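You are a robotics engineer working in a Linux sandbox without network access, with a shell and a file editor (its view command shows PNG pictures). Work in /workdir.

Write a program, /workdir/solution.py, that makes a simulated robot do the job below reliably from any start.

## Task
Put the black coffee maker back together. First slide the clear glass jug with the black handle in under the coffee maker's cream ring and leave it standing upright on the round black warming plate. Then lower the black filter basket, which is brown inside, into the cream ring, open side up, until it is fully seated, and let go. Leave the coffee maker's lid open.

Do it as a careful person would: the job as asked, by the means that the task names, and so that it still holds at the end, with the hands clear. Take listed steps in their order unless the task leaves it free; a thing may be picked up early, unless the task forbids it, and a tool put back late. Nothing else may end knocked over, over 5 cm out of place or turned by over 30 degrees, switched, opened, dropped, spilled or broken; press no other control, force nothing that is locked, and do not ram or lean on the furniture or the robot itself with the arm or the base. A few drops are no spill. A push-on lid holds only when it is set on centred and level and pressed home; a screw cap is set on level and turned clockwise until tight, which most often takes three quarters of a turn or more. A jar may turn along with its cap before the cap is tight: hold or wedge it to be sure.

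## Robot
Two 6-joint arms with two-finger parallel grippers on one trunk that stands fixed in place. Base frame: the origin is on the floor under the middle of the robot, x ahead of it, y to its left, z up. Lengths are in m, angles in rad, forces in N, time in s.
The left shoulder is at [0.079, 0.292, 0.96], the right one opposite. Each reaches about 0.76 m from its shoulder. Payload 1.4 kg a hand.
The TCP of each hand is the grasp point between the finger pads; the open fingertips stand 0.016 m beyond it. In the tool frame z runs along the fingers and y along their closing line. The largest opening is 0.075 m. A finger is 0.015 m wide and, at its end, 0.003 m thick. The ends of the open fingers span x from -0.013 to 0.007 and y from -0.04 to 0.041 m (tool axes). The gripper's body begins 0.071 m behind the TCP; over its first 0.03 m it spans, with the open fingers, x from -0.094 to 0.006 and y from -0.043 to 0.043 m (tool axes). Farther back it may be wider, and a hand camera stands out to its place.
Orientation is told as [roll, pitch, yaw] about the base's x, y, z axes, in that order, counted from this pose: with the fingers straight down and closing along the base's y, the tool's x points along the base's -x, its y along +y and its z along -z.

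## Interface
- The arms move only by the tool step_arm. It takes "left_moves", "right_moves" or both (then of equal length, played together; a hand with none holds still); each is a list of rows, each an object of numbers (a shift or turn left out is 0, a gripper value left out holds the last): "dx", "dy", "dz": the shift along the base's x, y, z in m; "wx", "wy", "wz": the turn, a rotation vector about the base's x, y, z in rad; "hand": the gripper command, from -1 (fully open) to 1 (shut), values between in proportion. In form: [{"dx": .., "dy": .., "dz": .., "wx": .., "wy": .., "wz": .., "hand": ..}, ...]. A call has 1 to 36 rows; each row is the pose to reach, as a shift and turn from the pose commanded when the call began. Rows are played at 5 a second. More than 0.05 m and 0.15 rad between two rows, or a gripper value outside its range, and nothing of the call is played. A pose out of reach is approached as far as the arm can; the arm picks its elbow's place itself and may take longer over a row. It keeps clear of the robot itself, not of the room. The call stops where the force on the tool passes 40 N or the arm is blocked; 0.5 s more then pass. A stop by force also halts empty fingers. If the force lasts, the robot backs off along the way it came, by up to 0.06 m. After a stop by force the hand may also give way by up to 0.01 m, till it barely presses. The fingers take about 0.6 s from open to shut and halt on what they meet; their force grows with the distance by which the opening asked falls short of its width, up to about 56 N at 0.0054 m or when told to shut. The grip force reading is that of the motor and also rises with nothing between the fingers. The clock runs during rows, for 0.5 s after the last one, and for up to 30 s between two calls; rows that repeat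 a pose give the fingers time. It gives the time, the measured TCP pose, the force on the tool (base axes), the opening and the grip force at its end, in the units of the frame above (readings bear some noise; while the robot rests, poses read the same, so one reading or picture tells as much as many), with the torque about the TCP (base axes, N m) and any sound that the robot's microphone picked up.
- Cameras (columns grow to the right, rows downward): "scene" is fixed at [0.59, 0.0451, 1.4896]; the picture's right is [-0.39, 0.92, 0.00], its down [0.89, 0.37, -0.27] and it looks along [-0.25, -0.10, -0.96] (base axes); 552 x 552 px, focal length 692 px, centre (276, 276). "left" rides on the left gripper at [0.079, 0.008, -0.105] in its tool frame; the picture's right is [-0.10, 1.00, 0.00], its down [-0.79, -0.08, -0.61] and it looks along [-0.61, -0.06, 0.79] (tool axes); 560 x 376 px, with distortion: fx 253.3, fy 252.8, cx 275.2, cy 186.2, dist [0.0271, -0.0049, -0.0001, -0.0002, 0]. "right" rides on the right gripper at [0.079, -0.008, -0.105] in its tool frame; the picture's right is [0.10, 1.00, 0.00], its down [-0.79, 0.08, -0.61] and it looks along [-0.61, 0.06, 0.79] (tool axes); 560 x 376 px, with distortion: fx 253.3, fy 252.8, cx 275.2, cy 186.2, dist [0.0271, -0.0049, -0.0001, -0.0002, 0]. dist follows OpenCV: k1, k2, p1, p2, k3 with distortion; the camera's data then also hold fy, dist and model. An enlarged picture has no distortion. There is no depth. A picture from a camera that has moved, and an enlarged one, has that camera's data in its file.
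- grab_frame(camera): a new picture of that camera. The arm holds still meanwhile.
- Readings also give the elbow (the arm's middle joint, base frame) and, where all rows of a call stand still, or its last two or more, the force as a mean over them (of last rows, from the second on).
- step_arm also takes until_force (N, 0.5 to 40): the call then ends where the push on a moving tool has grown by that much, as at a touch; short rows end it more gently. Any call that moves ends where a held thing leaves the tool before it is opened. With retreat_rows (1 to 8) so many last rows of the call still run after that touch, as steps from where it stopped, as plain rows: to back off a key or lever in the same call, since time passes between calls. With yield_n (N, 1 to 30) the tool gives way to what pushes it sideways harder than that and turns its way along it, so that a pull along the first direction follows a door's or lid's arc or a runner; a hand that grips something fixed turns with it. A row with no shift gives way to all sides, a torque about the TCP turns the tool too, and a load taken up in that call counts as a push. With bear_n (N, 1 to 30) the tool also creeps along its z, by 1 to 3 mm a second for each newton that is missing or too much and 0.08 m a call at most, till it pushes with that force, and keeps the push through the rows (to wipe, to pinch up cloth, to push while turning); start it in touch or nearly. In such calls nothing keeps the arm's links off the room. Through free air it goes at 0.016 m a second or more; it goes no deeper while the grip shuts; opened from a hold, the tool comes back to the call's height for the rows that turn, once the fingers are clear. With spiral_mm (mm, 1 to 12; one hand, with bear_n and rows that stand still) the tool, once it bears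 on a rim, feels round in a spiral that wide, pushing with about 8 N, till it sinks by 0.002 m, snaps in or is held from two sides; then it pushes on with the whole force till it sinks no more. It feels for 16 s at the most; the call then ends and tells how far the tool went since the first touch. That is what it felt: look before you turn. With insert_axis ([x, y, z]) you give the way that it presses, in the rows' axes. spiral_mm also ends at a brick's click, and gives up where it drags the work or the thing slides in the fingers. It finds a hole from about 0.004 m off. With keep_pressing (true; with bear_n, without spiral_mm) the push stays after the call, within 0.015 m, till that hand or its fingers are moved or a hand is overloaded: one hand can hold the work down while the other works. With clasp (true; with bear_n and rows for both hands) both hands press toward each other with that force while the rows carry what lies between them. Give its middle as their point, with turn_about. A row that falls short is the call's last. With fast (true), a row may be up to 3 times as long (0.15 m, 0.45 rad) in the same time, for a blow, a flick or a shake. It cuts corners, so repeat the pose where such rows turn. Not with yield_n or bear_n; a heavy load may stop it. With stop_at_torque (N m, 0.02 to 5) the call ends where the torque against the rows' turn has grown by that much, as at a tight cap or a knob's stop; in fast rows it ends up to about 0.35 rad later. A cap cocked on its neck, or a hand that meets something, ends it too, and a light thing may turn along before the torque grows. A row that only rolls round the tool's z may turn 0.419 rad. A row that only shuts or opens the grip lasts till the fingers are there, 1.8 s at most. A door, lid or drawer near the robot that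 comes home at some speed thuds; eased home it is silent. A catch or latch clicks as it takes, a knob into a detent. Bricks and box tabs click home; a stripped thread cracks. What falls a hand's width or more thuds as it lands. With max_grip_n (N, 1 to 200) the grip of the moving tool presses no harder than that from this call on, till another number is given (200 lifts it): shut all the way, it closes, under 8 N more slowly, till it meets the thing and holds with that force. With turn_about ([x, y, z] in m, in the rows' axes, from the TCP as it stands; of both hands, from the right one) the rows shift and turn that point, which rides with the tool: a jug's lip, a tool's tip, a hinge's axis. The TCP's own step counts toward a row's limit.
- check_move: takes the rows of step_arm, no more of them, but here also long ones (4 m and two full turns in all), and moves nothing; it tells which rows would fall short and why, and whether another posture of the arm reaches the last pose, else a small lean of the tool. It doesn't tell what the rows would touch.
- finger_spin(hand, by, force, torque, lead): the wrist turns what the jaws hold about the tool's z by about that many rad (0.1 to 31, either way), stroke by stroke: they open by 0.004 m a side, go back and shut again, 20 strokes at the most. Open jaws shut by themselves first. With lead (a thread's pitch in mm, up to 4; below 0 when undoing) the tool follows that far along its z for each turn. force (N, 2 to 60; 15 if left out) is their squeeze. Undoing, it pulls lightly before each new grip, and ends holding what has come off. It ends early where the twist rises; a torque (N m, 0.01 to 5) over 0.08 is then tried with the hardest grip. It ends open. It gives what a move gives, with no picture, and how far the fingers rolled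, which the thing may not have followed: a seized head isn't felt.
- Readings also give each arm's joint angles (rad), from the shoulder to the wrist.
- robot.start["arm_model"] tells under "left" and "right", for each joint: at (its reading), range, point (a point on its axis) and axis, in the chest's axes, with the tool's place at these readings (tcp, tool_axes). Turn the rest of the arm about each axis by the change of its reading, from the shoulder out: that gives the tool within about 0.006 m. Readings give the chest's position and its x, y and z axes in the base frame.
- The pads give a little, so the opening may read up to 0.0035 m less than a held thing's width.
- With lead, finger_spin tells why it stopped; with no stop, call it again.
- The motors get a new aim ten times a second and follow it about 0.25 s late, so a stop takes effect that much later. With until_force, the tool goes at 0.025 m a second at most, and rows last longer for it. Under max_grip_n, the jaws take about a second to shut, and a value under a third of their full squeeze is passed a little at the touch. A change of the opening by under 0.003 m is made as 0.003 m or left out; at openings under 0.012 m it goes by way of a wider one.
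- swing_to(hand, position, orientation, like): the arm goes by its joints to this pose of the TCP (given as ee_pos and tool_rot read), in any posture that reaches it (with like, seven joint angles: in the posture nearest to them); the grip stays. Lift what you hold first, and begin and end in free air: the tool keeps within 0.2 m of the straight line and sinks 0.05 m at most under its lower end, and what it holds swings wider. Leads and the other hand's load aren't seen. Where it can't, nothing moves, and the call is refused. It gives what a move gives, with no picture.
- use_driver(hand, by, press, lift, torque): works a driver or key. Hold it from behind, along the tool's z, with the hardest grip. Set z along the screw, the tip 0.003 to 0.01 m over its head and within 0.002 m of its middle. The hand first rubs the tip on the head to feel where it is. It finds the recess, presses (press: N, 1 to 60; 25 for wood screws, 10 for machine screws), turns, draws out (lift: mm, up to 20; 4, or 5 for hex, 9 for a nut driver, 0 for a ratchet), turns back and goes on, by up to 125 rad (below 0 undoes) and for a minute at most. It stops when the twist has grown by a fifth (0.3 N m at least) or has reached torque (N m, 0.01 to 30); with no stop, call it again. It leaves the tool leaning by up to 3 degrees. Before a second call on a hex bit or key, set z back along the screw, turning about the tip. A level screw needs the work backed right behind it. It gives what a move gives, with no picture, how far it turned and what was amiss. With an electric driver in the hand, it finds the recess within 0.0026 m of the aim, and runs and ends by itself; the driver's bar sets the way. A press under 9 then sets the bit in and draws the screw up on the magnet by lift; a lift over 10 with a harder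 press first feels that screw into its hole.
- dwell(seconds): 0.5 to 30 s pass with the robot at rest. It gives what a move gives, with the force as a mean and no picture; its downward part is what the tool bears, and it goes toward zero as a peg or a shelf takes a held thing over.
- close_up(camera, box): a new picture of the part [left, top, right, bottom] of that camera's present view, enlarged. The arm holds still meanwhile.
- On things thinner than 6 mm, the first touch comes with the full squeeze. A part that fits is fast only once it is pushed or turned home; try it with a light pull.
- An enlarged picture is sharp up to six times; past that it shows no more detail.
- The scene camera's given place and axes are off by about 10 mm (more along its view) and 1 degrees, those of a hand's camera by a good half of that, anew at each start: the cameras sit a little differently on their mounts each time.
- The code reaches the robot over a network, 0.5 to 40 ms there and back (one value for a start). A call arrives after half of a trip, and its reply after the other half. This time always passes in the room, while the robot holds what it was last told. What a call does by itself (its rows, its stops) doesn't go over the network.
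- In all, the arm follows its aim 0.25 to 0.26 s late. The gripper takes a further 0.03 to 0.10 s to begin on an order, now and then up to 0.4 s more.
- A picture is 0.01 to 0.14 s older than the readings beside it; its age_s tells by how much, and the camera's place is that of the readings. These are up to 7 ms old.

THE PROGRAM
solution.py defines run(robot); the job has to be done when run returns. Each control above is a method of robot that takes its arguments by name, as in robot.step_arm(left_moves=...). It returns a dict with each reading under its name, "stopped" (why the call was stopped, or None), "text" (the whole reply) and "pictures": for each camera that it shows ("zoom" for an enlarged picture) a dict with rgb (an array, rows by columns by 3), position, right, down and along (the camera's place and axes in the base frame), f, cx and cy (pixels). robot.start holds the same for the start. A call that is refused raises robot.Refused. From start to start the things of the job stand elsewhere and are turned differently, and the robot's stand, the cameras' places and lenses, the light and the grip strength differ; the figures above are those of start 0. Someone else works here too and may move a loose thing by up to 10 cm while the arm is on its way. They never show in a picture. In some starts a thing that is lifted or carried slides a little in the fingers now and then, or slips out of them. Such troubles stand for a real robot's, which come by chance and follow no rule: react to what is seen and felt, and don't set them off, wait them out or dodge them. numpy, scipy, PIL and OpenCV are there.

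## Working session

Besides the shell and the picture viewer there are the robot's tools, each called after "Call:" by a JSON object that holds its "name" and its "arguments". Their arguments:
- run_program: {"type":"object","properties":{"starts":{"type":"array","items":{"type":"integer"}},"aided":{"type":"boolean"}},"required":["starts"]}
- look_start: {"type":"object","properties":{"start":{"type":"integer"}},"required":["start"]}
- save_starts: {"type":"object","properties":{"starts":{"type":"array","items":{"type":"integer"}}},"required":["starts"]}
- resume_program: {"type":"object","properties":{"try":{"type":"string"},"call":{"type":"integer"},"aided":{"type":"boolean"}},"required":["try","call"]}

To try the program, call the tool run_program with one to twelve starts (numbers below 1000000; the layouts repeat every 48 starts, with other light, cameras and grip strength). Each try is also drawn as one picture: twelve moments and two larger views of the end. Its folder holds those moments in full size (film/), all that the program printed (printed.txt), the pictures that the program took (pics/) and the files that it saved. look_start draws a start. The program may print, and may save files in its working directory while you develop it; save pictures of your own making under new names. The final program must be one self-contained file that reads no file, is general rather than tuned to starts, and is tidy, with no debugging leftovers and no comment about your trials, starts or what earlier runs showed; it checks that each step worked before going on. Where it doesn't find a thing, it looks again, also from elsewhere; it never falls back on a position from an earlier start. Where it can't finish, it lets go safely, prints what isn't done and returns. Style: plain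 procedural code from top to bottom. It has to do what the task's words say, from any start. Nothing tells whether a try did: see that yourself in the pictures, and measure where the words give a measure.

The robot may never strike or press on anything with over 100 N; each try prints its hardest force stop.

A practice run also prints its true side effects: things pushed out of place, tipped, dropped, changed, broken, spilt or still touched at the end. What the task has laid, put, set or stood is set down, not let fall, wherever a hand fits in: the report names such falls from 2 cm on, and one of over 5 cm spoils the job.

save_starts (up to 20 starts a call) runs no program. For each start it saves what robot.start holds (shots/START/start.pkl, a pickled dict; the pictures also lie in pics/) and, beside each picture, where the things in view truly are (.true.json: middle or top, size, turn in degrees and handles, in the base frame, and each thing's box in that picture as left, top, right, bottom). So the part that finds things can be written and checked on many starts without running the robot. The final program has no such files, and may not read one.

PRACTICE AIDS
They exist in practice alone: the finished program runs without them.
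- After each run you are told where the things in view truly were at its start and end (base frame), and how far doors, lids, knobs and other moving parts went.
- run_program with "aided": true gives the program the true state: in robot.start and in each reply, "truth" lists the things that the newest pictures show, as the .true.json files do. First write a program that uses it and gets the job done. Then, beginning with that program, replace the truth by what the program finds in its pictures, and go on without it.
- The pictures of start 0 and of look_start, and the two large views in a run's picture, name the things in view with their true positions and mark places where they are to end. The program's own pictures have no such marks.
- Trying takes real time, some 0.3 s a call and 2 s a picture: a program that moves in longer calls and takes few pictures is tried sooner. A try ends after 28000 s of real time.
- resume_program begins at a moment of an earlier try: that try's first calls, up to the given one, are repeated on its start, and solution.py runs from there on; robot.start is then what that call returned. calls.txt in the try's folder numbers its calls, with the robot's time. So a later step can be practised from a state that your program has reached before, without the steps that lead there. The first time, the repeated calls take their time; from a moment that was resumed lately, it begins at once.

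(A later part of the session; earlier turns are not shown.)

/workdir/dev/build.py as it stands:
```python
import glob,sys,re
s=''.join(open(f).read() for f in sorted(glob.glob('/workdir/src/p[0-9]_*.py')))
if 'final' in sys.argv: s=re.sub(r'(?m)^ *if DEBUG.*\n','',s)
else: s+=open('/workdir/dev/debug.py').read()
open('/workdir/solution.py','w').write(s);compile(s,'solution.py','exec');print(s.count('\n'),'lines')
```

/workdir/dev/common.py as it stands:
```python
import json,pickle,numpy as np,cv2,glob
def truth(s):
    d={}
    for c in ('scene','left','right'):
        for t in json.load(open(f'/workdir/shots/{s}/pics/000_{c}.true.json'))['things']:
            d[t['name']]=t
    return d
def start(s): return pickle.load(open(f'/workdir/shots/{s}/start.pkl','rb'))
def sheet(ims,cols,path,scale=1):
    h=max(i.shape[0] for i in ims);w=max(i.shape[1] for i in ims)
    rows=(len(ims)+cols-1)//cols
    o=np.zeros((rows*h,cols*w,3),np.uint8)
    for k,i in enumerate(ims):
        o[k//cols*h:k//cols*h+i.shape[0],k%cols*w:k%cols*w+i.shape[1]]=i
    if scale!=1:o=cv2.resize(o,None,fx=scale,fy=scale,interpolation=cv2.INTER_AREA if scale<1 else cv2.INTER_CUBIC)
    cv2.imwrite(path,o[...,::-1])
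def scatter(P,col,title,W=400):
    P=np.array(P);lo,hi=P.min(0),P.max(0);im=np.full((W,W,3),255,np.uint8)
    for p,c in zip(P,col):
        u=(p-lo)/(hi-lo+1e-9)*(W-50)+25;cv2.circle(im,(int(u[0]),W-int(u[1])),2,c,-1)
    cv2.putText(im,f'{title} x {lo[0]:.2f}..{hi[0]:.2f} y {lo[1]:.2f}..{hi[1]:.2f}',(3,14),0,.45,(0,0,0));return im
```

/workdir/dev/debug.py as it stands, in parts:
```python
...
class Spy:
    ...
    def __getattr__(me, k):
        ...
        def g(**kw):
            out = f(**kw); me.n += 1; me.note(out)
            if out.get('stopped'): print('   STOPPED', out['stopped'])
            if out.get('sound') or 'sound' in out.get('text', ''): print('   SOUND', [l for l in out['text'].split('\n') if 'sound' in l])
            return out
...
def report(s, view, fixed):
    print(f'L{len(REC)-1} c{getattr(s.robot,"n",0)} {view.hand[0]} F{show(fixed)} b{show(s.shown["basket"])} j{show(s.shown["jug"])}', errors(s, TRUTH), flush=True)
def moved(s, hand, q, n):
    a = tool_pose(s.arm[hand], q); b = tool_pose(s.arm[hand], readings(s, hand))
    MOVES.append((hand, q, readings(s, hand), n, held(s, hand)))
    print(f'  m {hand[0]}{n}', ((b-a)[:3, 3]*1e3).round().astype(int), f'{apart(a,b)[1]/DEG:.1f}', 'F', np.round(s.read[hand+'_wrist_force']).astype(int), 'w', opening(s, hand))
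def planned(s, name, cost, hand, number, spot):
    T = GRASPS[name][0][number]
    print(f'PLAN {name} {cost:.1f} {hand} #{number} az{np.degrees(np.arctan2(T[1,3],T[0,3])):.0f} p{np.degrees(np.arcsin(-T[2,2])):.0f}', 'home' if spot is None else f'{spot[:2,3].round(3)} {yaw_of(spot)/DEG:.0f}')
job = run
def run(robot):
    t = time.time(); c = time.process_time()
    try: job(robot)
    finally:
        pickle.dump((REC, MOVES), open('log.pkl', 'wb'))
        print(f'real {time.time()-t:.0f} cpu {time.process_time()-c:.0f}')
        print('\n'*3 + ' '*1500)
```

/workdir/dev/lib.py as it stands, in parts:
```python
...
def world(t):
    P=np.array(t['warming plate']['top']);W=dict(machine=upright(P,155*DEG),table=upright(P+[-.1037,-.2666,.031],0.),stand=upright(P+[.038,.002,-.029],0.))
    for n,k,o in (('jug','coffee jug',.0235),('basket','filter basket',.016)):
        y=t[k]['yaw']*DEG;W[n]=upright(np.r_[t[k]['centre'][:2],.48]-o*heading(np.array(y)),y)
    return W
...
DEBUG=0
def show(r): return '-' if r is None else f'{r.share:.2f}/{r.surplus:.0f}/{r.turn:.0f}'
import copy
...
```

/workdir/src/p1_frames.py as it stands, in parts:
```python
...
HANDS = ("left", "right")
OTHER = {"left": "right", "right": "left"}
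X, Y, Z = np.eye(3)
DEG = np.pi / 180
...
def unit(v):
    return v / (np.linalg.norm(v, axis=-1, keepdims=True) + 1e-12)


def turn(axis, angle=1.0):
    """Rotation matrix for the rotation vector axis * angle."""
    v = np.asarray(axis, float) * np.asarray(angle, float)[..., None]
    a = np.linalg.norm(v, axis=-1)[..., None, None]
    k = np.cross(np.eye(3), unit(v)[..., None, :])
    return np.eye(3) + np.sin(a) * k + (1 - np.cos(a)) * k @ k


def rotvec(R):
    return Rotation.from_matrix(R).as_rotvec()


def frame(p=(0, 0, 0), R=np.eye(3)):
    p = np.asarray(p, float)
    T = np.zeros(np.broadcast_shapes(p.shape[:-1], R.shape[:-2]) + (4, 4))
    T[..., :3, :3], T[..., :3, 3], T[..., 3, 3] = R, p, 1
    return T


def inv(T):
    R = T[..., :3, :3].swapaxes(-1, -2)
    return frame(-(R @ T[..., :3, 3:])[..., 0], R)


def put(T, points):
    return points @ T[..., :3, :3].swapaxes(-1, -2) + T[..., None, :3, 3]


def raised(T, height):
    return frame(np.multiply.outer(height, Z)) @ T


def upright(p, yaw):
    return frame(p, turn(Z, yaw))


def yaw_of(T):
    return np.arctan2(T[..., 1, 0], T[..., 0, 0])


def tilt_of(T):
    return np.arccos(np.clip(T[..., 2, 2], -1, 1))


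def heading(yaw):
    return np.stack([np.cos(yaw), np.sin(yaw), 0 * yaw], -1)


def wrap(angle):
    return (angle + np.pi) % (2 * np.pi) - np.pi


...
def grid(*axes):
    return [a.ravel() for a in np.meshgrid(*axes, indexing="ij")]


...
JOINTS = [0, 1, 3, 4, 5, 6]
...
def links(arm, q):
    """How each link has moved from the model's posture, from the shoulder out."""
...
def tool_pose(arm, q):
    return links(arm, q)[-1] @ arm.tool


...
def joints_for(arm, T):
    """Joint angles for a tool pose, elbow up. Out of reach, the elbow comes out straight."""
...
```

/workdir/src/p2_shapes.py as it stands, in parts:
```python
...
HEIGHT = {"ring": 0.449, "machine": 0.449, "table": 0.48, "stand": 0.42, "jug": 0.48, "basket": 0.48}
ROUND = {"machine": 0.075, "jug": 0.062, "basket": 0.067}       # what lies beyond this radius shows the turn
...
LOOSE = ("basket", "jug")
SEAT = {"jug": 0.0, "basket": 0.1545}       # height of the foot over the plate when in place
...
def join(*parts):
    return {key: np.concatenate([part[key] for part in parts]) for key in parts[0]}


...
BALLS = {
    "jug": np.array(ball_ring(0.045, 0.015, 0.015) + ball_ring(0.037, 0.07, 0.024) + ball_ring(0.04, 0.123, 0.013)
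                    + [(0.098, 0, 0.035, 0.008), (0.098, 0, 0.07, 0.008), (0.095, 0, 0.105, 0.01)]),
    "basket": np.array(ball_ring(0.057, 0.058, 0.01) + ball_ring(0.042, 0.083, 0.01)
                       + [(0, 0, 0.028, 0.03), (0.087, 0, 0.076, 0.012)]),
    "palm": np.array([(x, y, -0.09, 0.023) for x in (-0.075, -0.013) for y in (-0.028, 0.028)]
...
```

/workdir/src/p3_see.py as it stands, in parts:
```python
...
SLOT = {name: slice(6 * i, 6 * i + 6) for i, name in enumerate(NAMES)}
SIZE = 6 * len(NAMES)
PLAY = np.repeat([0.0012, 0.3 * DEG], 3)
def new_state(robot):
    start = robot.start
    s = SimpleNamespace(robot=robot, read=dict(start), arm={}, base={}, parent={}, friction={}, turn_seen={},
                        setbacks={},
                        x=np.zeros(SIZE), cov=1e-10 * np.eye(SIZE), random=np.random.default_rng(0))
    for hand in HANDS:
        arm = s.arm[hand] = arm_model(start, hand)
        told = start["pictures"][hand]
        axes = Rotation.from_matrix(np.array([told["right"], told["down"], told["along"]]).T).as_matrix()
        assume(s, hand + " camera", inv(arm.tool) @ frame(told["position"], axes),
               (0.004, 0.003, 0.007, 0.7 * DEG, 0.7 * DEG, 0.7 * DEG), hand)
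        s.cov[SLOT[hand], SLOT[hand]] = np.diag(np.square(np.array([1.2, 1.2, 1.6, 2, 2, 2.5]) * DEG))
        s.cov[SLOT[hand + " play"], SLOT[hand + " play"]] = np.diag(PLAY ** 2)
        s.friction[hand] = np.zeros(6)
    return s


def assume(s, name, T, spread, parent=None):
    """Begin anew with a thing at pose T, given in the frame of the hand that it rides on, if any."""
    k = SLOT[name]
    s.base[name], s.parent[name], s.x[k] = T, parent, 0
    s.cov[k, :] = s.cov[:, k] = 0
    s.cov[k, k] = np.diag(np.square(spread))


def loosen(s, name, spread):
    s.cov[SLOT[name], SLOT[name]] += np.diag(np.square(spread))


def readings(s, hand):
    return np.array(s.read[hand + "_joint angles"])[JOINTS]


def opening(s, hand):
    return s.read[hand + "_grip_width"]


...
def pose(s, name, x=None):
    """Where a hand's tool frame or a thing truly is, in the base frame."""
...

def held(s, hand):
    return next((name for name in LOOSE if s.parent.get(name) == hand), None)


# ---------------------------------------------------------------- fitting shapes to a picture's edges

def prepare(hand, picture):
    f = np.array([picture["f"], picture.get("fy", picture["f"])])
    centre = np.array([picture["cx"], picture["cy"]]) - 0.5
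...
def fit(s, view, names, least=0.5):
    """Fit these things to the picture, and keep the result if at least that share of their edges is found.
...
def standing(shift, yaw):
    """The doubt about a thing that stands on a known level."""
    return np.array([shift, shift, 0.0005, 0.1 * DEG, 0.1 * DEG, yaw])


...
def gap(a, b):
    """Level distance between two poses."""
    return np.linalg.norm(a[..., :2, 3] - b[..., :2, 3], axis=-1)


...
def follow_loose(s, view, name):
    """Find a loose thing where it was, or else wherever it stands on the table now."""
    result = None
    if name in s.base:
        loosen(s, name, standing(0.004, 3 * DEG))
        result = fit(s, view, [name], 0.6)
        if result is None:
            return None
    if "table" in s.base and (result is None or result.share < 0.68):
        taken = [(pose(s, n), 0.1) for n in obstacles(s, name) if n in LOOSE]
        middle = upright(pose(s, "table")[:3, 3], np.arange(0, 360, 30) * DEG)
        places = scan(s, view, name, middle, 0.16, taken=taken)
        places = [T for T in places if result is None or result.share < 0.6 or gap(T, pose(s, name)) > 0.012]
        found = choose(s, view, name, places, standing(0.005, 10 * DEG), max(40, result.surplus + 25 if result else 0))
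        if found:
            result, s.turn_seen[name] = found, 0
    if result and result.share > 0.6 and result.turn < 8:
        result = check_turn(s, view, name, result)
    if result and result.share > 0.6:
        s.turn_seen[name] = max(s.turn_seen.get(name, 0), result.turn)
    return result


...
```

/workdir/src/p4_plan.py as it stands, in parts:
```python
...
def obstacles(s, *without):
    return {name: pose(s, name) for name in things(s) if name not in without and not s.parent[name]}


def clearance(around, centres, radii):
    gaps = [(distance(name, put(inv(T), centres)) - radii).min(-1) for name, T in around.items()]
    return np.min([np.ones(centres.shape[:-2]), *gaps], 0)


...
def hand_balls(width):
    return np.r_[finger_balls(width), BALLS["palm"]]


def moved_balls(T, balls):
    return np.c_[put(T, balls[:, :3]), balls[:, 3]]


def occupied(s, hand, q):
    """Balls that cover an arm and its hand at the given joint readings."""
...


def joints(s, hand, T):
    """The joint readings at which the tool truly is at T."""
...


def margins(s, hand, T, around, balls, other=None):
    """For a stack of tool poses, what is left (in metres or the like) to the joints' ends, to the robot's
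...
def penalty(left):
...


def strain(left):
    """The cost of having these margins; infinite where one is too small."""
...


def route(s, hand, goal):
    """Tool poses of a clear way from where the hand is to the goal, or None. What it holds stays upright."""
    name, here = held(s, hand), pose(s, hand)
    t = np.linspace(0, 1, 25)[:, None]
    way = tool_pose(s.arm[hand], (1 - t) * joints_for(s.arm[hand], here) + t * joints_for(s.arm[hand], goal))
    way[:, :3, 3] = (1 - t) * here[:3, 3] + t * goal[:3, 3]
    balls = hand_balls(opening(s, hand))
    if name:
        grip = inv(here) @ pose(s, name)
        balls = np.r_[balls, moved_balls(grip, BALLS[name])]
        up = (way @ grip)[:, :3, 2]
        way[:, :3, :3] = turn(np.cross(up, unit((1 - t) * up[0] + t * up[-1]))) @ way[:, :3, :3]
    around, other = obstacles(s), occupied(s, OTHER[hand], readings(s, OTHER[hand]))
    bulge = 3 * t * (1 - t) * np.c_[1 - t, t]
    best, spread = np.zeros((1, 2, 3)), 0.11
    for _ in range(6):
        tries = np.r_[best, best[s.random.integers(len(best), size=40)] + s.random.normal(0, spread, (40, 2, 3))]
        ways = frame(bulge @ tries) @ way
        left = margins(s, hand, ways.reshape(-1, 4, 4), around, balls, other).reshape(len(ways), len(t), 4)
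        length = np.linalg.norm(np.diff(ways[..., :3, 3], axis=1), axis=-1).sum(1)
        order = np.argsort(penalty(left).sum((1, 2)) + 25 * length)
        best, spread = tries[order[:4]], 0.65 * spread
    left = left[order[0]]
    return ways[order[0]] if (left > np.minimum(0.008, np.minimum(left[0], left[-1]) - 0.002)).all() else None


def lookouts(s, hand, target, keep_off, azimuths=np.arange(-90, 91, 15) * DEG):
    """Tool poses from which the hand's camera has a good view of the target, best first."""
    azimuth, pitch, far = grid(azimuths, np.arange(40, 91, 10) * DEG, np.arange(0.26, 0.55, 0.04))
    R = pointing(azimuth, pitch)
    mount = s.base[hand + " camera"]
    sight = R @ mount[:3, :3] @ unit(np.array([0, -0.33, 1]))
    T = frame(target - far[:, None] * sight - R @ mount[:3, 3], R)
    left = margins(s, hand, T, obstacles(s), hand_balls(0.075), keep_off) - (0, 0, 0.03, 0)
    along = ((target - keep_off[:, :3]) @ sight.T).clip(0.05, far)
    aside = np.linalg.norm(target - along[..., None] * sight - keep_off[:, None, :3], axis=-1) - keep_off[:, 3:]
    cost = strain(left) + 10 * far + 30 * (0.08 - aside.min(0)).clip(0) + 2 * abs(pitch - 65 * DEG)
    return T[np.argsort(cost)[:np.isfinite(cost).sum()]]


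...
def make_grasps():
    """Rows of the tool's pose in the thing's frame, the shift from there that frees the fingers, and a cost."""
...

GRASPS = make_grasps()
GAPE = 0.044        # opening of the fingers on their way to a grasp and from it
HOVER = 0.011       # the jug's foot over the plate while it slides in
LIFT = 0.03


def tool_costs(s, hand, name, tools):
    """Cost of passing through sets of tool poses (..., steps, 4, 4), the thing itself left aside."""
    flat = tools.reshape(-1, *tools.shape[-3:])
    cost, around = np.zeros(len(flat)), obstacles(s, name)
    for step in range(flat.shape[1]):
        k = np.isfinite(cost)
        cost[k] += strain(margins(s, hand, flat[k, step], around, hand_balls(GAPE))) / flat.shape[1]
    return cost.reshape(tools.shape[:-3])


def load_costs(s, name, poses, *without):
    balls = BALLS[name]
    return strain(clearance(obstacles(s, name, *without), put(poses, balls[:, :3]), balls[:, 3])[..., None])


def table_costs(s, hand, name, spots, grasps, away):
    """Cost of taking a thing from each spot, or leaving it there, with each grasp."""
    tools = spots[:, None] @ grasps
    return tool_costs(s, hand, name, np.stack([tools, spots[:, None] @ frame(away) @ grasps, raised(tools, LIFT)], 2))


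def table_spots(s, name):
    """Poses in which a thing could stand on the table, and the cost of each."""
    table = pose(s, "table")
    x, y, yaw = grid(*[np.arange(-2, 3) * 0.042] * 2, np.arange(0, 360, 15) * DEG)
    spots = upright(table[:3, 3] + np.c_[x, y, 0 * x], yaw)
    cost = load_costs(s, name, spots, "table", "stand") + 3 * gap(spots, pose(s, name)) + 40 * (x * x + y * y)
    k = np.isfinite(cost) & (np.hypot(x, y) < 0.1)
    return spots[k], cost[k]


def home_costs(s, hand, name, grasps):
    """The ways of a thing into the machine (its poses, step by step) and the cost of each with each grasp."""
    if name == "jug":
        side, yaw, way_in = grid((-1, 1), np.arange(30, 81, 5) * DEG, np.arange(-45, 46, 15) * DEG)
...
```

```bash
cd /workdir && cp -r src src_v1 && python - <<'EOF'
import re
p='src/p4_plan.py';s=open(p).read()
i=s.index('def route');j=s.index('def lookouts')
s=s[:i]+'''def route(s, hand, start, goal, balls, around, other, up=None):
    """Tool poses of a clear way from start to goal, or None. up: a direction in the tool frame to keep upright."""
    arm, t = s.arm[hand], np.linspace(0, 1, 25)[:, None]
    way = tool_pose(arm, (1 - t) * joints_for(arm, start) + t * joints_for(arm, goal))
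    way[:, :3, 3] = (1 - t) * start[:3, 3] + t * goal[:3, 3]
    if up is not None:
        up = way[:, :3, :3] @ up
        way[:, :3, :3] = turn(np.cross(up, unit((1 - t) * up[0] + t * up[-1]))) @ way[:, :3, :3]
    bulge = np.sin(np.pi * t * np.arange(1, 5))
    scale = np.outer([1, 0.5, 0.3, 0.2], [1, 1, 1, 4])
    for rounds, count in ((6, 30), (14, 70), (14, 70)):
        best = np.zeros((1, 4, 4))
        for spread in np.geomspace(0.07, 0.008, rounds):
            tries = best[s.random.integers(len(best), size=count)] + s.random.normal(0, spread, (count, 4, 4)) * scale
            tries = np.r_[best, best.mean(0)[None], tries]
            offset = bulge @ tries
            ways = frame(way[:, :3, 3] + offset[..., :3], turn(Z, offset[..., 3]) @ way[:, :3, :3])
            left = margins(s, hand, ways.reshape(-1, 4, 4), around, balls, other).reshape(len(ways), len(t), 4)
            length = np.linalg.norm(np.diff(ways[..., :3, :] * (0.06, 0.06, 0.06, 1), axis=1), axis=(2, 3)).sum(1)
            order = np.argsort((penalty(left) + 600 * (0.01 - left).clip(0)).sum((1, 2)) + 25 * length)
            best = tries[order[:5]]
        left = left[order[0]]
        if (left > np.minimum(0.008, np.minimum(left[0], left[-1]) - 0.002)).all():
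            return ways[order[0]]
    return None


def other_arm(s, hand):
    return occupied(s, OTHER[hand], readings(s, OTHER[hand]))


def empty_route(s, hand, goal, width, other):
    return route(s, hand, pose(s, hand), goal, hand_balls(width), obstacles(s), other)


def loaded_route(s, hand, name, grasp, start, goal, other):
    """The tool's way for carrying a thing, held by this grasp, from one of its poses to another."""
    balls = np.r_[hand_balls(0.015), moved_balls(inv(grasp), BALLS[name])]
    return route(s, hand, start @ grasp, goal @ grasp, balls, obstacles(s, name), other, grasp[2, :3])


'''+s[j:]
i=s.index('GRASPS = make_grasps()')
s=s[:i]+'''GRASPS = make_grasps()
GAPE = 0.044        # opening of the fingers on their way to a grasp and from it
LIFT = 0.03         # how high a thing is lifted off the table
HOVER = 0.011       # how high the jug's foot is over the plate while it slides in
LEAVE = {"jug": 0.04 * X, "basket": 0.05 * Z}       # the hand's way out after letting go in the machine


def in_machine(s, name):
    """Whether the jug is at least partly under the ring, or the basket in it."""
    return gap(pose(s, name), pose(s, "machine")) < {"jug": 0.12, "basket": 0.05}[name]


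def lifted(s, name):
    """A standing thing's pose after it has been lifted."""
    if name == "jug" and in_machine(s, name):
        return upright((*pose(s, name)[:2, 3], HEIGHT["machine"] + HOVER), yaw_of(pose(s, name)))
    return raised(pose(s, name), LIFT)


def tool_costs(s, hand, name, tools):
    """Cost of passing through sets of tool poses (..., steps, 4, 4), the thing itself left aside."""
    flat = tools.reshape(-1, *tools.shape[-3:])
    cost, around = np.zeros(len(flat)), obstacles(s, name)
    for step in range(flat.shape[1]):
        k = np.isfinite(cost)
        cost[k] += strain(margins(s, hand, flat[k, step], around, hand_balls(GAPE))) / flat.shape[1]
    return cost.reshape(tools.shape[:-3])


def load_costs(s, name, poses, *without):
    balls = BALLS[name]
    return strain(clearance(obstacles(s, name, *without), put(poses, balls[:, :3]), balls[:, 3])[..., None])


def grasp_costs(s, hand, name, spots, above, grasps, away):
    """Cost of taking a thing from each spot to the pose above it, or the other way, with each grasp."""
    ways = np.broadcast_arrays(spots[:, None], spots[:, None] @ frame(away), above[:, None])
    return tool_costs(s, hand, name, np.stack(ways, 2) @ grasps[:, None])


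def table_spots(s, name):
    """Poses in which a thing could stand on the table, and the cost of each."""
    table = pose(s, "table")
    x, y, yaw = grid(*[np.arange(-2, 3) * 0.042] * 2, np.arange(0, 360, 15) * DEG)
    spots = upright(table[:3, 3] + np.c_[x, y, 0 * x], yaw)
    cost = load_costs(s, name, spots, "table", "stand") + 3 * gap(spots, pose(s, name)) + 40 * (x * x + y * y)
    k = np.isfinite(cost) & (np.hypot(x, y) < 0.1)
    return spots[k], cost[k]


def home_costs(s, hand, name, grasps):
    """The ways of a thing into the machine (its poses, step by step) and the cost of each with each grasp."""
    machine, now = pose(s, "machine"), pose(s, name)
    if name == "jug":
        side, yaw, way_in = grid((-1, 1), np.arange(30, 81, 5) * DEG, np.arange(-45, 46, 15) * DEG)
        yaw = side * yaw
        steps = np.stack([r * heading(way_in) + HOVER * Z for r in (0.16, 0.105, 0.05, 0)] + [0 * heading(yaw)], 1)
    else:
        yaw = np.arange(-110, 111, 10) * DEG
        steps = np.multiply.outer(SEAT[name] + np.array([0.078, 0.025, 0]), Z)[None]
    ways = machine @ upright(steps, yaw[:, None])
    cost = 0.3 * abs(yaw) + 4 * (gap(ways[:, 0], now) - gap(ways[:, 0], now).min())
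    if in_machine(s, name):
        ways, cost = ways[:, -2:], 3 * abs(wrap(yaw_of(ways[:, 0]) - yaw_of(now)))
    else:
        cost += load_costs(s, name, ways[:, :-1], "machine", "stand").mean(1) + load_costs(s, name, ways[:, 0])
    passed = np.concatenate([ways, ways[:, -1:] @ frame(LEAVE[name])], 1)
    return ways, tool_costs(s, hand, name, passed[:, None] @ grasps[:, None]) + cost[:, None]


def plan(s, name, home_too=True):
    """The next carry of a thing: (cost, hand, grasp number, spot). Spot None means into the machine;
    otherwise it is first stood elsewhere on the table, where it can be taken better."""
    grasps, away, liking = (column.copy() for column in GRASPS[name])
    take = {h: s.tried[name, h].copy() for h in HANDS}
    holder = s.parent[name]
    for h in HANDS:
        if holder:
            grasps[s.grasp_number] = grip(s, name)
            take[h] += np.where((np.arange(len(grasps)) == s.grasp_number) & (h == holder), 0, np.inf)
        else:
            take[h] += liking + grasp_costs(s, h, name, pose(s, name)[None], lifted(s, name)[None], grasps, away)[0]
    home = {h: home_costs(s, h, name, grasps)[1].min(0) for h in HANDS}
    options = [((take[h] + home[h]).min(), h, (take[h] + home[h]).argmin(), None) for h in HANDS if home_too]
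    spots, stand = table_spots(s, name)
    if len(spots) and min([np.inf] + [option[0] for option in options]) > 3.5:
        there = {h: np.full((len(spots), len(grasps)), np.inf) for h in HANDS}
        for h in HANDS:
            k = np.isfinite(np.minimum(take[h], home[h]))
            there[h][:, k] = grasp_costs(s, h, name, spots, raised(spots, LIFT), grasps[k], away[k])
        onward = np.min([(there[h] + liking + home[h]).min(1) for h in HANDS], 0)
        for h in HANDS:
            total = take[h] + there[h] + (2.5 + stand + np.minimum(onward, 20))[:, None]
            spot, number = np.unravel_index(total.argmin(), total.shape)
            options.append((total.min(), h, number, spots[spot]))
    return min(options, key=lambda option: option[0], default=(np.inf, None, None, None))


def delivery(s, hand, name, grasp, start, spot, other):
    """The last steps of a thing to a spot or into the machine and the tool's way to the first of them, or None."""
    if spot is None:
        ways, cost = home_costs(s, hand, name, grasp[None])
        ways = ways[np.argsort(cost[:, 0])[:min(3, np.isfinite(cost).sum())]]
    else:
        ways = [np.array([raised(spot, LIFT), spot])]
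    for steps in ways:
        if spot is None and in_machine(s, name):
            return steps, np.array([start, steps[0]]) @ grasp
        way = loaded_route(s, hand, name, grasp, start, raised(steps[0], 0.004), other)
        if way is not None:
            return steps, way
    return None
'''
open(p,'w').write(s)

p='src/p3_see.py';s=open(p).read()
s=s.replace('''    s = SimpleNamespace(robot=robot, read=dict(start), arm={}, base={}, parent={}, friction={}, turn_seen={},
                        setbacks={},
                        x=np.zeros(SIZE), cov=1e-10 * np.eye(SIZE), random=np.random.default_rng(0))
''','''    s = SimpleNamespace(robot=robot, read=dict(start), random=np.random.default_rng(0),
                        x=np.zeros(SIZE), cov=1e-10 * np.eye(SIZE), base={}, parent={}, turn_seen={},
                        arm={}, friction={}, weight={}, trail={}, grasp_number=None,
                        tried={(name, hand): np.zeros(len(GRASPS[name][0])) for name in LOOSE for hand in HANDS})
''').replace('''        s.friction[hand] = np.zeros(6)
''','''        s.friction[hand], s.weight[hand], s.trail[hand] = np.zeros(6), 0.0, []
''').replace('''def held(s, hand):
    return next((name for name in LOOSE if s.parent.get(name) == hand), None)
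''','''def held(s, hand):
    return next((name for name in LOOSE if s.parent.get(name) == hand), None)


def grip(s, name):
    """The pose of the tool that holds a thing, in that thing's frame."""
    return inv(pose(s, name)) @ pose(s, s.parent[name])
''').replace('''        loosen(s, name, standing(0.004, 3 * DEG))
        result = fit(s, view, [name], 0.6)''','''        free = "machine" in s.base and in_machine(s, name)
        loosen(s, name, np.repeat([0.002, 1.5 * DEG], 3) if free else standing(0.004, 3 * DEG))
        result = fit(s, view, [name], 0.6)''')
open(p,'w').write(s)
EOF
cat > src/p5_move.py <<'EOF'


# ---------------------------------------------------------------- moving and looking

FRICTION = np.array([0.003, 0.009, 0.0055, 0.0055, 0.0045, 0.004])      # how far each joint trails its command
STIFFNESS = np.array([80, 80, 80, 10, 10, 10])      # N m per rad
WEIGHT = {"jug": 3.4, "basket": 1.0}
OPEN = 0.075


class Setback(Exception):
    """A step did not go as planned; the job goes on from what is seen next."""


def finger_order(width):
    return 1 - 2 * width / OPEN


def apart(a, b):
    """Distance and angle between two poses."""
    return np.linalg.norm(a[:3, 3] - b[:3, 3]), np.linalg.norm(rotvec(a[:3, :3].T @ b[:3, :3]))


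def step(s, hand, rows):
    """One call of step_arm, after which the readings and the doubt about the arm's play are renewed."""
    before = readings(s, hand)
    reply = s.robot.step_arm(**{hand + "_moves": rows})
    s.read.update(reply)
    k, kept = SLOT[hand + " play"], np.exp(-np.linalg.norm(readings(s, hand) - before) / 0.8)
    s.x[k] *= kept
    s.cov[k, :] *= kept
    s.cov[:, k] *= kept
    loosen(s, hand + " play", PLAY * np.sqrt(1 - kept ** 2))
    if reply["stopped"]:
        s.friction[hand] = np.zeros(6)
        raise Setback(reply["stopped"])


def command(s, hand, q, weight):
    """The tool pose to ask for so that the joints come to rest at q under the weight of the held thing."""
    arm, name = s.arm[hand], held(s, hand)
    moved = links(arm, q)
    centre = put(moved[-1] @ arm.tool @ (inv(grip(s, name)) if name else np.eye(4)), 0.06 * Z[None])[0]
    levers = [np.cross(centre - put(T, p[None])[0], -Z) @ T[:3, :3] @ axis
              for T, p, axis in zip(moved, arm.point, arm.axis)]
    return tool_pose(arm, q - weight * np.array(levers) / STIFFNESS)


def glide(s, hand, poses, pace=0.012, width=None, weight=None):
    """Move the tool through true poses, at most `pace` metres a row, making up for friction and sag.
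    On the way the fingers go to `width`, and the hand takes up or hands over a load till it bears `weight`."""
    arm = s.arm[hand]
    way = np.r_[[readings(s, hand)], joints(s, hand, np.array(poses))].clip(*arm.range.T)
    tools = tool_pose(arm, way)
    spans = np.array([apart(a, b) for a, b in zip(tools, tools[1:])]) / (pace, min(3.5 * pace, 0.08))
    passed = np.r_[0, np.cumsum(spans.max(1) + 1e-6)]
    weight = s.weight[hand] if weight is None else weight
    t = np.linspace(0, 1, int(1.3 * passed[-1] + abs(weight - s.weight[hand])) + 2)[1:]
    path = np.stack([np.interp(passed[-1] * (t - 0.04 * np.sin(2 * np.pi * t)), passed, q) for q in way.T], 1)
    for part in np.array_split(path, 1 + len(path) // 34):
        last, lead, rows = readings(s, hand), s.friction[hand], []
        origin = command(s, hand, last + lead, s.weight[hand])
        for q in [*part, part[-1]]:
            last, lead = q, np.clip(lead + 4 * (q - last), -FRICTION, FRICTION)
            s.weight[hand] += np.clip(weight - s.weight[hand], -1, 1)
            T = command(s, hand, q + lead, s.weight[hand])
            shift = np.r_[T[:3, 3] - origin[:3, 3], rotvec(T[:3, :3] @ origin[:3, :3].T)]
            rows.append(dict(zip(("dx", "dy", "dz", "wx", "wy", "wz"), shift.tolist())))
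        if width is not None:
            rows[0]["hand"] = finger_order(width)
        step(s, hand, rows)
        s.friction[hand] = np.clip(last + lead - readings(s, hand), -FRICTION, FRICTION)
        short, askew = apart(tool_pose(arm, last), tool_pose(arm, readings(s, hand)))
        if DEBUG: moved(s, hand, last, len(rows))
        if held(s, hand):
            check_hold(s, hand, held(s, hand))
        if short > 0.04 or askew > 0.2:
            raise Setback(f"the {hand} arm fell {short:.3f} m short")


def settle(s, hand, T, within=0.002, tries=4):
    """Bring the tool to a pose close by, correcting until the readings say that it is there."""
    for _ in range(tries):
        short, askew = apart(pose(s, hand), T)
        if short < within and askew < 6 * within:
            break
        glide(s, hand, [T])


def fingers(s, hand, width):
    step(s, hand, [{"hand": finger_order(width)}] * 4)


def look(s, hand):
    return digest(s, hand, s.robot.grab_frame(camera=hand)["pictures"][hand])


def go_to_first(s, hand, poses):
    """Take an empty hand to the first of these poses to which there is a clear way."""
    for T in poses[:4]:
        way = empty_route(s, hand, T, OPEN, other_arm(s, hand))
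        if way is not None:
            glide(s, hand, way[1:], 0.03, OPEN)
            return


def look_around(s, hand, target, attempt):
    """Look at a point from high up; each attempt does so from another side."""
    if not held(s, hand):
        inward = 1 if hand == "right" else -1
        azimuths = inward * (np.array([-15, 0, 15]) + (30, 65, 0, 45)[attempt % 4]) * DEG
        poses = lookouts(s, hand, target, other_arm(s, hand), azimuths)
        go_to_first(s, hand, poses[poses[:, 2, 3] > 0.72])
    return look(s, hand)


def survey(s):
    """Look with both hands until the machine, the tables, the basket and the jug are all seen."""
    unseen = set(LOOSE)
    for attempt in range(4):
        for hand, name in (("right", "table"), ("left", "machine")):
            name = next((n for n in (name, "machine", "ring") if n in s.base), None)
            ahead = np.array([0.5, 0.12 if hand == "left" else -0.12, 0.48])
            target = (pose(s, name)[:3, 3] + ahead) / 2 if name else ahead
            shares = look_around(s, hand, target + 0.07 * Z, attempt)
            unseen -= {n for n in LOOSE if (shares[n] or 0) > 0.62}
        missing = [name for name in ("machine", "table", "stand") if name not in s.base] + sorted(unseen)
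        if not missing and min(s.turn_seen.get(name, 0) for name in ROUND) > 6:
            break
    return missing


# ---------------------------------------------------------------- the steps of the job

def stand_by(s, hand, target, tools):
    """Bring the idle hand to where it sees the target and is out of the way of the other's tool poses."""
    keep_off = np.concatenate([occupied(s, OTHER[hand], q) for q in joints(s, OTHER[hand], np.array(tools))])
    go_to_first(s, hand, lookouts(s, hand, target, keep_off))


def look_for_change(s, hand, name, needed=True):
    """Look, and raise a setback unless the loose things still stand where they were and the named one is seen."""
    were = {n: pose(s, n) for n in obstacles(s) if n in LOOSE}
    share = look(s, hand)[name]
    for n, was in were.items():
        shift, angle = apart(was, pose(s, n))
        if shift > 0.018 or angle > 15 * DEG:
            raise Setback(f"the {n} is not where it was")
    if (share or 0) < 0.55 and (needed or share is not None):
        raise Setback(f"the {name} is not seen where it was")


def check_hold(s, hand, name):
    if opening(s, hand) < 0.0015:
        raise Setback(f"the {name} is not in the fingers")


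def look_at_load(s, hand, name, both=True):
    shares = [look(s, h)[name] or 0 for h in ((OTHER[hand], hand) if both else (hand,))]
    if max(shares) < 0.5:
        raise Setback(f"the {name} is not seen in the fingers")


def approach(s, hand, name, before, other):
    """The empty hand's way to a pose that is given in a thing's frame."""
    way = empty_route(s, hand, pose(s, name) @ before, GAPE, other)
    if way is None:
        raise Setback(f"no clear way to the {name}")
    return way


def take(s, hand, name, number):
    """Grasp a thing and lift it a little."""
    grasp = GRASPS[name][0][number]
    before = frame(GRASPS[name][1][number]) @ grasp
    way = approach(s, hand, name, before, other_arm(s, hand))
    far = np.nonzero(np.linalg.norm(way[:, :3, 3] - way[-1, :3, 3], axis=1) > 0.06)[0]
    if len(far) > 1:
        glide(s, hand, way[1:far[-1] + 1], 0.03, GAPE)
        look_for_change(s, hand, name, False)
        way = approach(s, hand, name, before, other_arm(s, hand))
    glide(s, hand, way[1:], 0.02, GAPE)
    look_for_change(s, hand, name)
    settle(s, hand, pose(s, name) @ before, 0.004)
    s.trail[hand] = [pose(s, hand)]
    glide(s, hand, [pose(s, name) @ grasp])
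    look_for_change(s, hand, name)
    settle(s, hand, pose(s, name) @ grasp)
    fingers(s, hand, 0.0)
    check_hold(s, hand, name)
    goal = lifted(s, name)
    assume(s, name, inv(pose(s, hand)) @ pose(s, name), np.repeat([0.003, 3 * DEG], 3), hand)
    s.trail[hand], s.grasp_number = [], number
    glide(s, hand, [goal @ grip(s, name)], 0.008, weight=WEIGHT[name])
    look_at_load(s, hand, name)
    settle(s, hand, goal @ grip(s, name), 0.006, 2)


def let_go(s, hand, name, T, away):
    """Set the held thing down at T, open the fingers and draw them away."""
    settle(s, hand, raised(T, 0.005) @ grip(s, name), 0.002, 3)
    glide(s, hand, [raised(T, -0.001) @ grip(s, name)], 0.004)
    glide(s, hand, [raised(T, -0.001) @ grip(s, name)], weight=0.0)
    here = pose(s, name)
    fingers(s, hand, GAPE)
    assume(s, name, upright((*here[:2, 3], T[2, 3]), yaw_of(here)), standing(0.004, 4 * DEG))
    out = frame(T[:3, :3] @ away) @ pose(s, hand)
    s.trail[hand] = [out]
    glide(s, hand, [out])
    settle(s, hand, out, 0.006, 1)
    s.trail[hand] = []


def deliver(s, hand, name, spot):
    """Carry the held thing to a spot on the table or, without one, into the machine, and leave it there."""
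    found = delivery(s, hand, name, grip(s, name), pose(s, name), spot, other_arm(s, hand))
    if found is None:
        raise Setback(f"no clear way for the {name}")
    anchor = "machine" if spot is None else "table"
    steps, way = inv(pose(s, anchor)) @ found[0], found[1]
    glide(s, hand, way[1:], 0.02)
    for k, T in enumerate(steps[:-1]):
        if k:
            s.trail[hand].append(pose(s, hand))
            glide(s, hand, [pose(s, anchor) @ T @ grip(s, name)])
        look_at_load(s, hand, name, k in (0, len(steps) - 2))
        settle(s, hand, pose(s, anchor) @ T @ grip(s, name), 0.003)
    let_go(s, hand, name, pose(s, anchor) @ steps[-1], LEAVE[name] if spot is None else GRASPS[name][1][s.grasp_number])
    for h in (hand, OTHER[hand]):
        look(s, h)


def carry(s, name, home_too=True):
    """Carry a thing one stage further: to a better spot on the table, or into the machine."""
    cost, hand, number, spot = plan(s, name, home_too)
    if DEBUG: planned(s, name, cost, hand, number, spot)
    if not np.isfinite(cost):
        raise Setback(f"there is no way to carry the {name}")
    s.tried[name, hand][number] += 0.6
    grasp, way_there = GRASPS[name][0][number], [pose(s, hand)]
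    if s.parent[name]:
        found = delivery(s, hand, name, grip(s, name), pose(s, name), spot, None)
    else:
        way_there = approach(s, hand, name, frame(GRASPS[name][1][number]) @ grasp, None)[::3]
        found = delivery(s, hand, name, grasp, lifted(s, name), spot, None)
    if found is None:
        raise Setback(f"no clear way for the {name}")
    steps, way = found
    stand_by(s, OTHER[hand], steps[-1][:3, 3] + 0.06 * Z, [*way_there, *way[::3], *(steps @ grasp)])
    if not s.parent[name]:
        look_for_change(s, OTHER[hand], name, False)
        take(s, hand, name, number)
    deliver(s, hand, name, spot)


def back_off(s):
    """After a setback, take the hands out of close quarters the way they came, and open the empty ones."""
    for hand in HANDS:
        name, trail = held(s, hand), s.trail[hand]
        s.trail[hand] = []
        if name and opening(s, hand) < 0.0015:
            here = pose(s, name)
            away = LEAVE[name] if in_machine(s, name) else 0.05 * Z
            level = HEIGHT["machine"] + SEAT[name] if in_machine(s, name) else HEIGHT[name]
            assume(s, name, upright((*here[:2, 3], level), yaw_of(here)), standing(0.01, 10 * DEG))
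            trail, s.weight[hand] = [frame(here[:3, :3] @ away) @ pose(s, hand)], 0.0
        if not held(s, hand) and opening(s, hand) < GAPE - 0.005:
            fingers(s, hand, GAPE)
        if trail:
            glide(s, hand, trail[::-1])


def in_place(s, name):
    T = inv(pose(s, "machine")) @ pose(s, name)
    return (not s.parent[name] and np.hypot(*T[:2, 3]) < 0.008 and abs(T[2, 3] - SEAT[name]) < 0.004
            and tilt_of(T) < 4 * DEG)


def run(robot):
    s = new_state(robot)
    if DEBUG: begin(s)
    for hand in HANDS:
        digest(s, hand, robot.start["pictures"][hand])
    unsure, to_do = True, ["jug", "basket"]
    for attempt in range(14):
        try:
            if unsure:
                back_off(s)
                missing = survey(s)
                if missing:
                    print("Cannot find the", ", ".join(missing))
                    break
            to_do = [name for name in ("jug", "basket") if not in_place(s, name)]
            if not to_do:
                break
            carry(s, to_do[0])
            unsure = False
        except (Setback, robot.Refused) as why:
            print("Setback:", why)
            if DEBUG: log("Setback:", why)
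            unsure = True
    print("Not done: " + ", ".join(to_do) if to_do else "Done.")
EOF
python - <<'EOF'
p='/workdir/dev/debug.py';s=open(p).read()
s=s.replace("def show(r)","LOG = open('log.txt', 'w')\ndef log(*a, **k): print(*a, file=LOG, flush=True)\ndef show(r)")
s=s.replace("print(f'L{","log(f'L{").replace("print(f'  m ","log(f'  m ").replace("print(f'PLAN","log(f'PLAN").replace("print('   STOPPED'","log('   STOPPED'").replace("print('   SOUND'","log('   SOUND'")
s=s.replace("        print('\\n'*3 + ' '*1500)\n","")
s=s.replace("    T = GRASPS[name][0][number]\n","    if number is None: return\n    T = GRASPS[name][0][number]\n")
open(p,'w').write(s)
EOF
cat > dev/fakerun.py <<'EOF'
# kinematic dry run: belief = truth, no vision
exec(open('/workdir/dev/lib.py').read())
DEBUG=1
class Refused(Exception): pass
class Fake:
    Refused=Refused
    def __init__(me,n): me.start=start(n);me.n=0;me.rows=0
    def step_arm(me,**kw):
        s=me.s;(k,rows),=kw.items();h=k.split('_')[0];me.n+=1;me.rows+=len(rows)
        last=np.zeros(6)
        for r in rows:
            v=np.array([r.get(a,0) for a in ('dx','dy','dz','wx','wy','wz')])
            if np.linalg.norm(v[:3]-last[:3])>.05 or np.linalg.norm(rotvec(turn(v[3:])@turn(last[3:]).T))>.15: raise Refused('row too long')
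            last=v
        T=tool_pose(s.arm[h],readings(s,h));T=frame(T[:3,3]+v[:3],turn(v[3:])@T[:3,:3])
        q=np.zeros(7);q[JOINTS]=joints_for(s.arm[h],T);out={h+'_joint angles':q,'stopped':None}
        for r in rows:
            if 'hand' in r: out[h+'_grip_width']=max(.01,(1-r['hand'])/2*.075)
        return out
    def grab_frame(me,camera): return dict(pictures={camera:None})
FRICTION=np.zeros(6);STIFFNESS=np.full(6,1e9)
def digest(s,h,p): return dict(jug=.9,basket=.9)
def begin(s):
    s.robot.s=s
    for n,T in WORLD.items(): assume(s,n,T,standing(.001,.01));s.turn_seen[n]=50
def moved(*a): pass
def log(*a): pass
def planned(s,name,cost,hand,number,spot):
    if number is None: return
    T = GRASPS[name][0][number]
    print(f'[{name[0]} {cost:.1f} {hand[0]} az{np.degrees(np.arctan2(T[1,3],T[0,3])):.0f} p{np.degrees(np.arcsin(-T[2,2])):.0f}', ']' if spot is None else f'-> {((spot-pose(s,"table"))[:2,3]*100).round().astype(int)} {yaw_of(spot)/DEG:.0f}]',end=' ')
if __name__=='__main__':
    for n in range(int(sys.argv[1]),int(sys.argv[2])):
        WORLD=world(truth(n));t=time.time();r=Fake(n);print(n,end=' ');run(r);print('   ',f'{time.time()-t:.0f}s calls {r.n} rows {r.rows}',flush=True)
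EOF
(OMP_NUM_THREADS=1 python dev/fakerun.py 0 9 > /tmp/a.txt 2>&1 &  OMP_NUM_THREADS=1 python dev/fakerun.py 9 18 > /tmp/b.txt 2>&1; wait); cat /tmp/a.txt /tmp/b.txt
```

```text
0 [j 3.5 r az0 p52 -> [ 0 -8] 120] [j 0.6 l az0 p30 ] [b 0.4 l az60 p62 ] Done.
    15s calls 48 rows 438
1 [j 3.7 r az0 p52 -> [ 0 -8] 135] [j 0.9 l az0 p20 ] [b 0.4 l az60 p62 ] Done.
    10s calls 47 rows 410
2 [j 3.3 r az0 p40 -> [ 0 -8] 165] [j 0.5 l az0 p25 ] [b 0.4 l az60 p62 ] Done.
    15s calls 49 rows 560
3 [j 4.5 r az150 p60 -> [ 4 -8] 180] [j 0.4 l az0 p25 ] [b 0.4 l az60 p62 ] Done.
    31s calls 46 rows 436
4 [j 5.0 r az150 p60 -> [ 4 -8] 165] [j 1.0 l az0 p30 ] Setback: no clear way for the jug
[j 1.2 l az0 p30 ] [b 0.4 l az90 p62 ] Done.
    34s calls 51 rows 486
5 [j 4.7 r az60 p60 -> [-4 -8] 120] [j 0.8 l az0 p30 ] [b 0.4 l az60 p62 ] Done.
    15s calls 47 rows 447
6 [j 4.0 r az0 p64 -> [ 4 -8] 150] [j 1.0 l az0 p30 ] [b 0.4 l az-90 p62 ] Done.
    16s calls 47 rows 403
7 [j 4.7 r az150 p60 -> [ 4 -8] 165] [j 0.8 l az0 p30 ] [b 0.4 l az60 p62 ] Done.
    14s calls 47 rows 405
8 [j 4.6 r az60 p72 -> [ 0 -8] 150] [j 0.8 l az0 p30 ] [b 0.4 l az-90 p62 ] Done.
    16s calls 47 rows 374
9 [j 4.9 r az90 p60 -> [ 4 -8] 90] [j 0.8 l az0 p30 ] [b 0.4 l az90 p62 ] Done.
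    14s calls 48 rows 419
10 [j 4.7 r az150 p72 -> [ 4 -8] 165] [j 0.7 l az0 p30 ] [b 0.4 l az-90 p62 ] Done.
    21s calls 47 rows 432
11 [j 4.4 r az-150 p60 -> [ 0 -8] 165] [j 0.4 l az0 p20 ] Setback: no clear way for the jug
[j 1.0 l az0 p20 ] [b 0.6 l az-120 p62 ] Done.
    36s calls 51 rows 468
12 [j 4.9 r az150 p72 -> [ 4 -8] 165] [j 0.9 l az0 p30 ] [b 0.4 l az60 p62 ] Done.
    13s calls 47 rows 413
13 [j 0.7 l az0 p30 ] Setback: no clear way for the jug
[j 1.3 l az0 p30 ] [b 0.4 l az-90 p62 ] Done.
    36s calls 35 rows 311
14 [j 3.3 r az0 p64 -> [ 0 -8] 165] [j 0.4 l az0 p20 ] [b 0.6 l az-120 p62 ] Done.
    14s calls 46 rows 417
15 [j 3.6 r az0 p40 -> [ 4 -8] 165] [j 0.7 l az0 p30 ] [b 0.4 l az-90 p62 ] Done.
    14s calls 47 rows 404
16 [j 4.8 r az120 p72 -> [ 4 -8] 150] [j 0.9 l az0 p30 ] [b 0.4 l az-90 p62 ] Done.
    16s calls 46 rows 425
17 [j 4.3 r az60 p72 -> [-4 -8] 150] [j 0.4 l az0 p20 ] [b 0.6 l az-120 p62 ] Done.
    13s calls 48 rows 516
```

```bash
cd /workdir && python dev/build.py && grep -c "" src/*.py && (OMP_NUM_THREADS=1 python dev/fakerun.py 18 27 > /tmp/a.txt 2>&1 &  OMP_NUM_THREADS=1 python dev/fakerun.py 27 36 > /tmp/b.txt 2>&1; wait); cat /tmp/a.txt /tmp/b.txt
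```

```text
1346 lines
src/p1_frames.py:142
src/p2_shapes.py:144
src/p3_see.py:427
src/p4_plan.py:275
src/p5_move.py:302
18 [j 0.8 r az0 p30 ] [b 0.5 l az60 p62 ] Done.
    7s calls 33 rows 286
19 [j 3.3 r az0 p64 -> [ 4 -8] 165] [j 0.4 l az0 p25 ] [b 0.4 l az-90 p62 ] Done.
    18s calls 47 rows 495
20 [j 3.4 r az0 p52 -> [-4 -8] 120] [j 0.4 l az0 p25 ] Setback: no clear way for the jug
[j 1.0 l az0 p25 ] [b 0.4 l az60 p62 ] Done.
    46s calls 50 rows 461
21 [j 3.8 r az0 p30 -> [ 4 -8] 165] [j 0.9 l az0 p30 ] [b 0.4 l az60 p62 ] Done.
    14s calls 46 rows 409
22 [j 3.4 l az0 p52 -> [-4 -4] 120] [j 0.5 l az0 p25 ] [b 0.7 l az-60 p62 ] Done.
    10s calls 46 rows 378
23 [j 4.6 r az150 p60 -> [ 4 -8] 165] [j 0.7 l az0 p30 ] [b 0.4 l az-90 p62 ] Done.
    15s calls 47 rows 399
24 [j 4.8 r az60 p60 -> [8 0] 120] [j 0.7 l az0 p25 ] [b 0.7 l az60 p76 ] Done.
    14s calls 47 rows 378
25 [j 3.3 r az0 p40 -> [ 0 -8] 165] [j 0.5 l az0 p25 ] [b 0.4 l az60 p62 ] Done.
    20s calls 47 rows 476
26 [j 3.5 l az0 p52 -> [-4 -8] 120] [j 0.5 l az0 p25 ] [b 0.4 l az60 p62 ] Done.
    10s calls 45 rows 373
27 [j 1.3 r az0 p30 ] [b 0.8 l az60 p48 ] Done.
    7s calls 33 rows 270
28 [j 4.7 r az60 p72 -> [ 0 -8] 150] [j 0.7 l az0 p30 ] [b 0.4 l az-90 p62 ] Done.
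    14s calls 46 rows 369
29 [j 3.6 l az0 p64 -> [-8  0] 105] [j 0.7 l az0 p30 ] [b 0.4 l az60 p62 ] Done.
    31s calls 46 rows 436
30 [j 3.3 r az0 p64 -> [ 4 -8] 165] [j 0.4 l az0 p25 ] [b 0.4 l az-90 p62 ] Done.
    15s calls 48 rows 498
31 [j 3.8 r az0 p64 -> [ 4 -4] 165] [j 1.0 l az0 p20 ] [b 0.4 l az60 p62 ] Done.
    14s calls 46 rows 421
32 [j 3.7 r az0 p52 -> [ 4 -8] 150] [j 0.8 l az0 p25 ] [b 0.4 l az-90 p62 ] Done.
    16s calls 50 rows 537
33 [j 4.4 r az60 p60 -> [-4 -8] 90] [j 0.5 l az0 p25 ] [b 0.8 l az60 p48 ] Done.
    11s calls 46 rows 400
34 [j 4.7 r az150 p60 -> [ 4 -8] 165] [j 0.7 l az0 p30 ] Setback: no clear way for the jug
[j 1.3 l az0 p30 ] Setback: no clear way for the jug
[j 1.9 l az0 p30 ] [b 0.4 l az-90 p62 ] Done.
    58s calls 51 rows 477
35 [j 4.9 r az150 p60 -> [ 0 -8] 150] [j 1.0 l az0 p30 ] [b 0.5 l az-120 p62 ] Done.
    13s calls 47 rows 412
```

Call:
{"name": "run_program", "arguments": {"starts": [0,18], "aided": true}}

```text
start 0: the program ran to its end; ended at 183 s after 107 calls; force stops 0; side effects: none; picture: runs/011_start0/film.png
truly, at the start (base frame, m): coffee jug middle [0.421, -0.201, 0.547], turned -135.0 degrees; warming plate top [0.556, 0.168, 0.449], turned -115.0 degrees; filter basket middle [0.5, -0.035, 0.526], turned 143.0 degrees; basket holder top [0.556, 0.168, 0.603], turned -115.0 degrees; coffee maker switch middle [0.478, 0.204, 0.639], turned to 0.0 degrees (shut 0.0, open 50.0); radiator valve middle [0.584, -0.357, 0.668], turned to 0.0 degrees (shut 0.0, open 250.0); coffee maker lid middle [0.713, 0.094, 0.819], turned to 100.0 degrees (shut 0.0, open 100.0); high side table middle [0.453, -0.099, 0.239], turned -135.0 degrees
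truly, at the end (base frame, m): coffee jug middle [0.538, 0.154, 0.517], turned -154.0 degrees; filter basket middle [0.546, 0.175, 0.65], turned 149.0 degrees; coffee maker switch middle [0.478, 0.204, 0.639], turned to 0.0 degrees (shut 0.0, open 50.0); coffee maker lid middle [0.713, 0.094, 0.819], turned to 100.0 degrees (shut 0.0, open 100.0); coffee maker middle [0.592, 0.151, 0.561], turned -115.0 degrees; radiator valve middle [0.584, -0.357, 0.668], turned to 0.0 degrees (shut 0.0, open 250.0); low side table middle [0.594, 0.17, 0.209], turned -135.0 degrees; high side table middle [0.453, -0.099, 0.239], turned -135.0 degrees
truly, parts that move: coffee maker switch turns from 0 (shut) to 50 (open) degrees: 0 at the start, 0 to 0 on the way, 0 at the end; radiator valve turns from 0 (shut) to 250 (open) degrees: 0 at the start, 0 to 0 on the way, 0 at the end; coffee maker lid turns from 0 (shut) to 100 (open) degrees: 100 at the start, 100 to 100 on the way, 100 at the end
Setback: the jug is not where it was
Done.
real 329 cpu 47

start 18: the program ran to its end; ended at 119 s after 71 calls; force stops 0; side effects: none; picture: runs/011_start18/film.png
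truly, at the start (base frame, m): coffee jug middle [0.457, -0.236, 0.547], turned -135.0 degrees; warming plate top [0.591, 0.132, 0.449], turned -115.0 degrees; filter basket middle [0.512, -0.059, 0.526], turned 134.0 degrees; basket holder top [0.591, 0.132, 0.603], turned -115.0 degrees; coffee maker switch middle [0.514, 0.168, 0.639], turned to 0.0 degrees (shut 0.0, open 50.0); coffee maker lid middle [0.748, 0.059, 0.819], turned to 100.0 degrees (shut 0.0, open 100.0); radiator valve middle [0.619, -0.393, 0.668], turned to 0.0 degrees (shut 0.0, open 250.0)
truly, at the end (base frame, m): coffee jug middle [0.572, 0.124, 0.517], turned -155.0 degrees; filter basket middle [0.582, 0.138, 0.65], turned 155.0 degrees; coffee maker switch middle [0.514, 0.168, 0.639], turned to 0.0 degrees (shut 0.0, open 50.0); coffee maker lid middle [0.748, 0.059, 0.819], turned to 100.0 degrees (shut 0.0, open 100.0); coffee maker middle [0.628, 0.115, 0.561], turned -115.0 degrees; low side table middle [0.629, 0.134, 0.209], turned -135.0 degrees; high side table middle [0.488, -0.134, 0.239], turned -135.0 degrees
truly, parts that move: coffee maker switch turns from 0 (shut) to 50 (open) degrees: 0 at the start, 0 to 0 on the way, 0 at the end; coffee maker lid turns from 0 (shut) to 100 (open) degrees: 100 at the start, 100 to 100 on the way, 100 at the end; radiator valve turns from 0 (shut) to 250 (open) degrees: 0 at the start, 0 to 0 on the way, 0 at the end
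Done.
real 223 cpu 29
```

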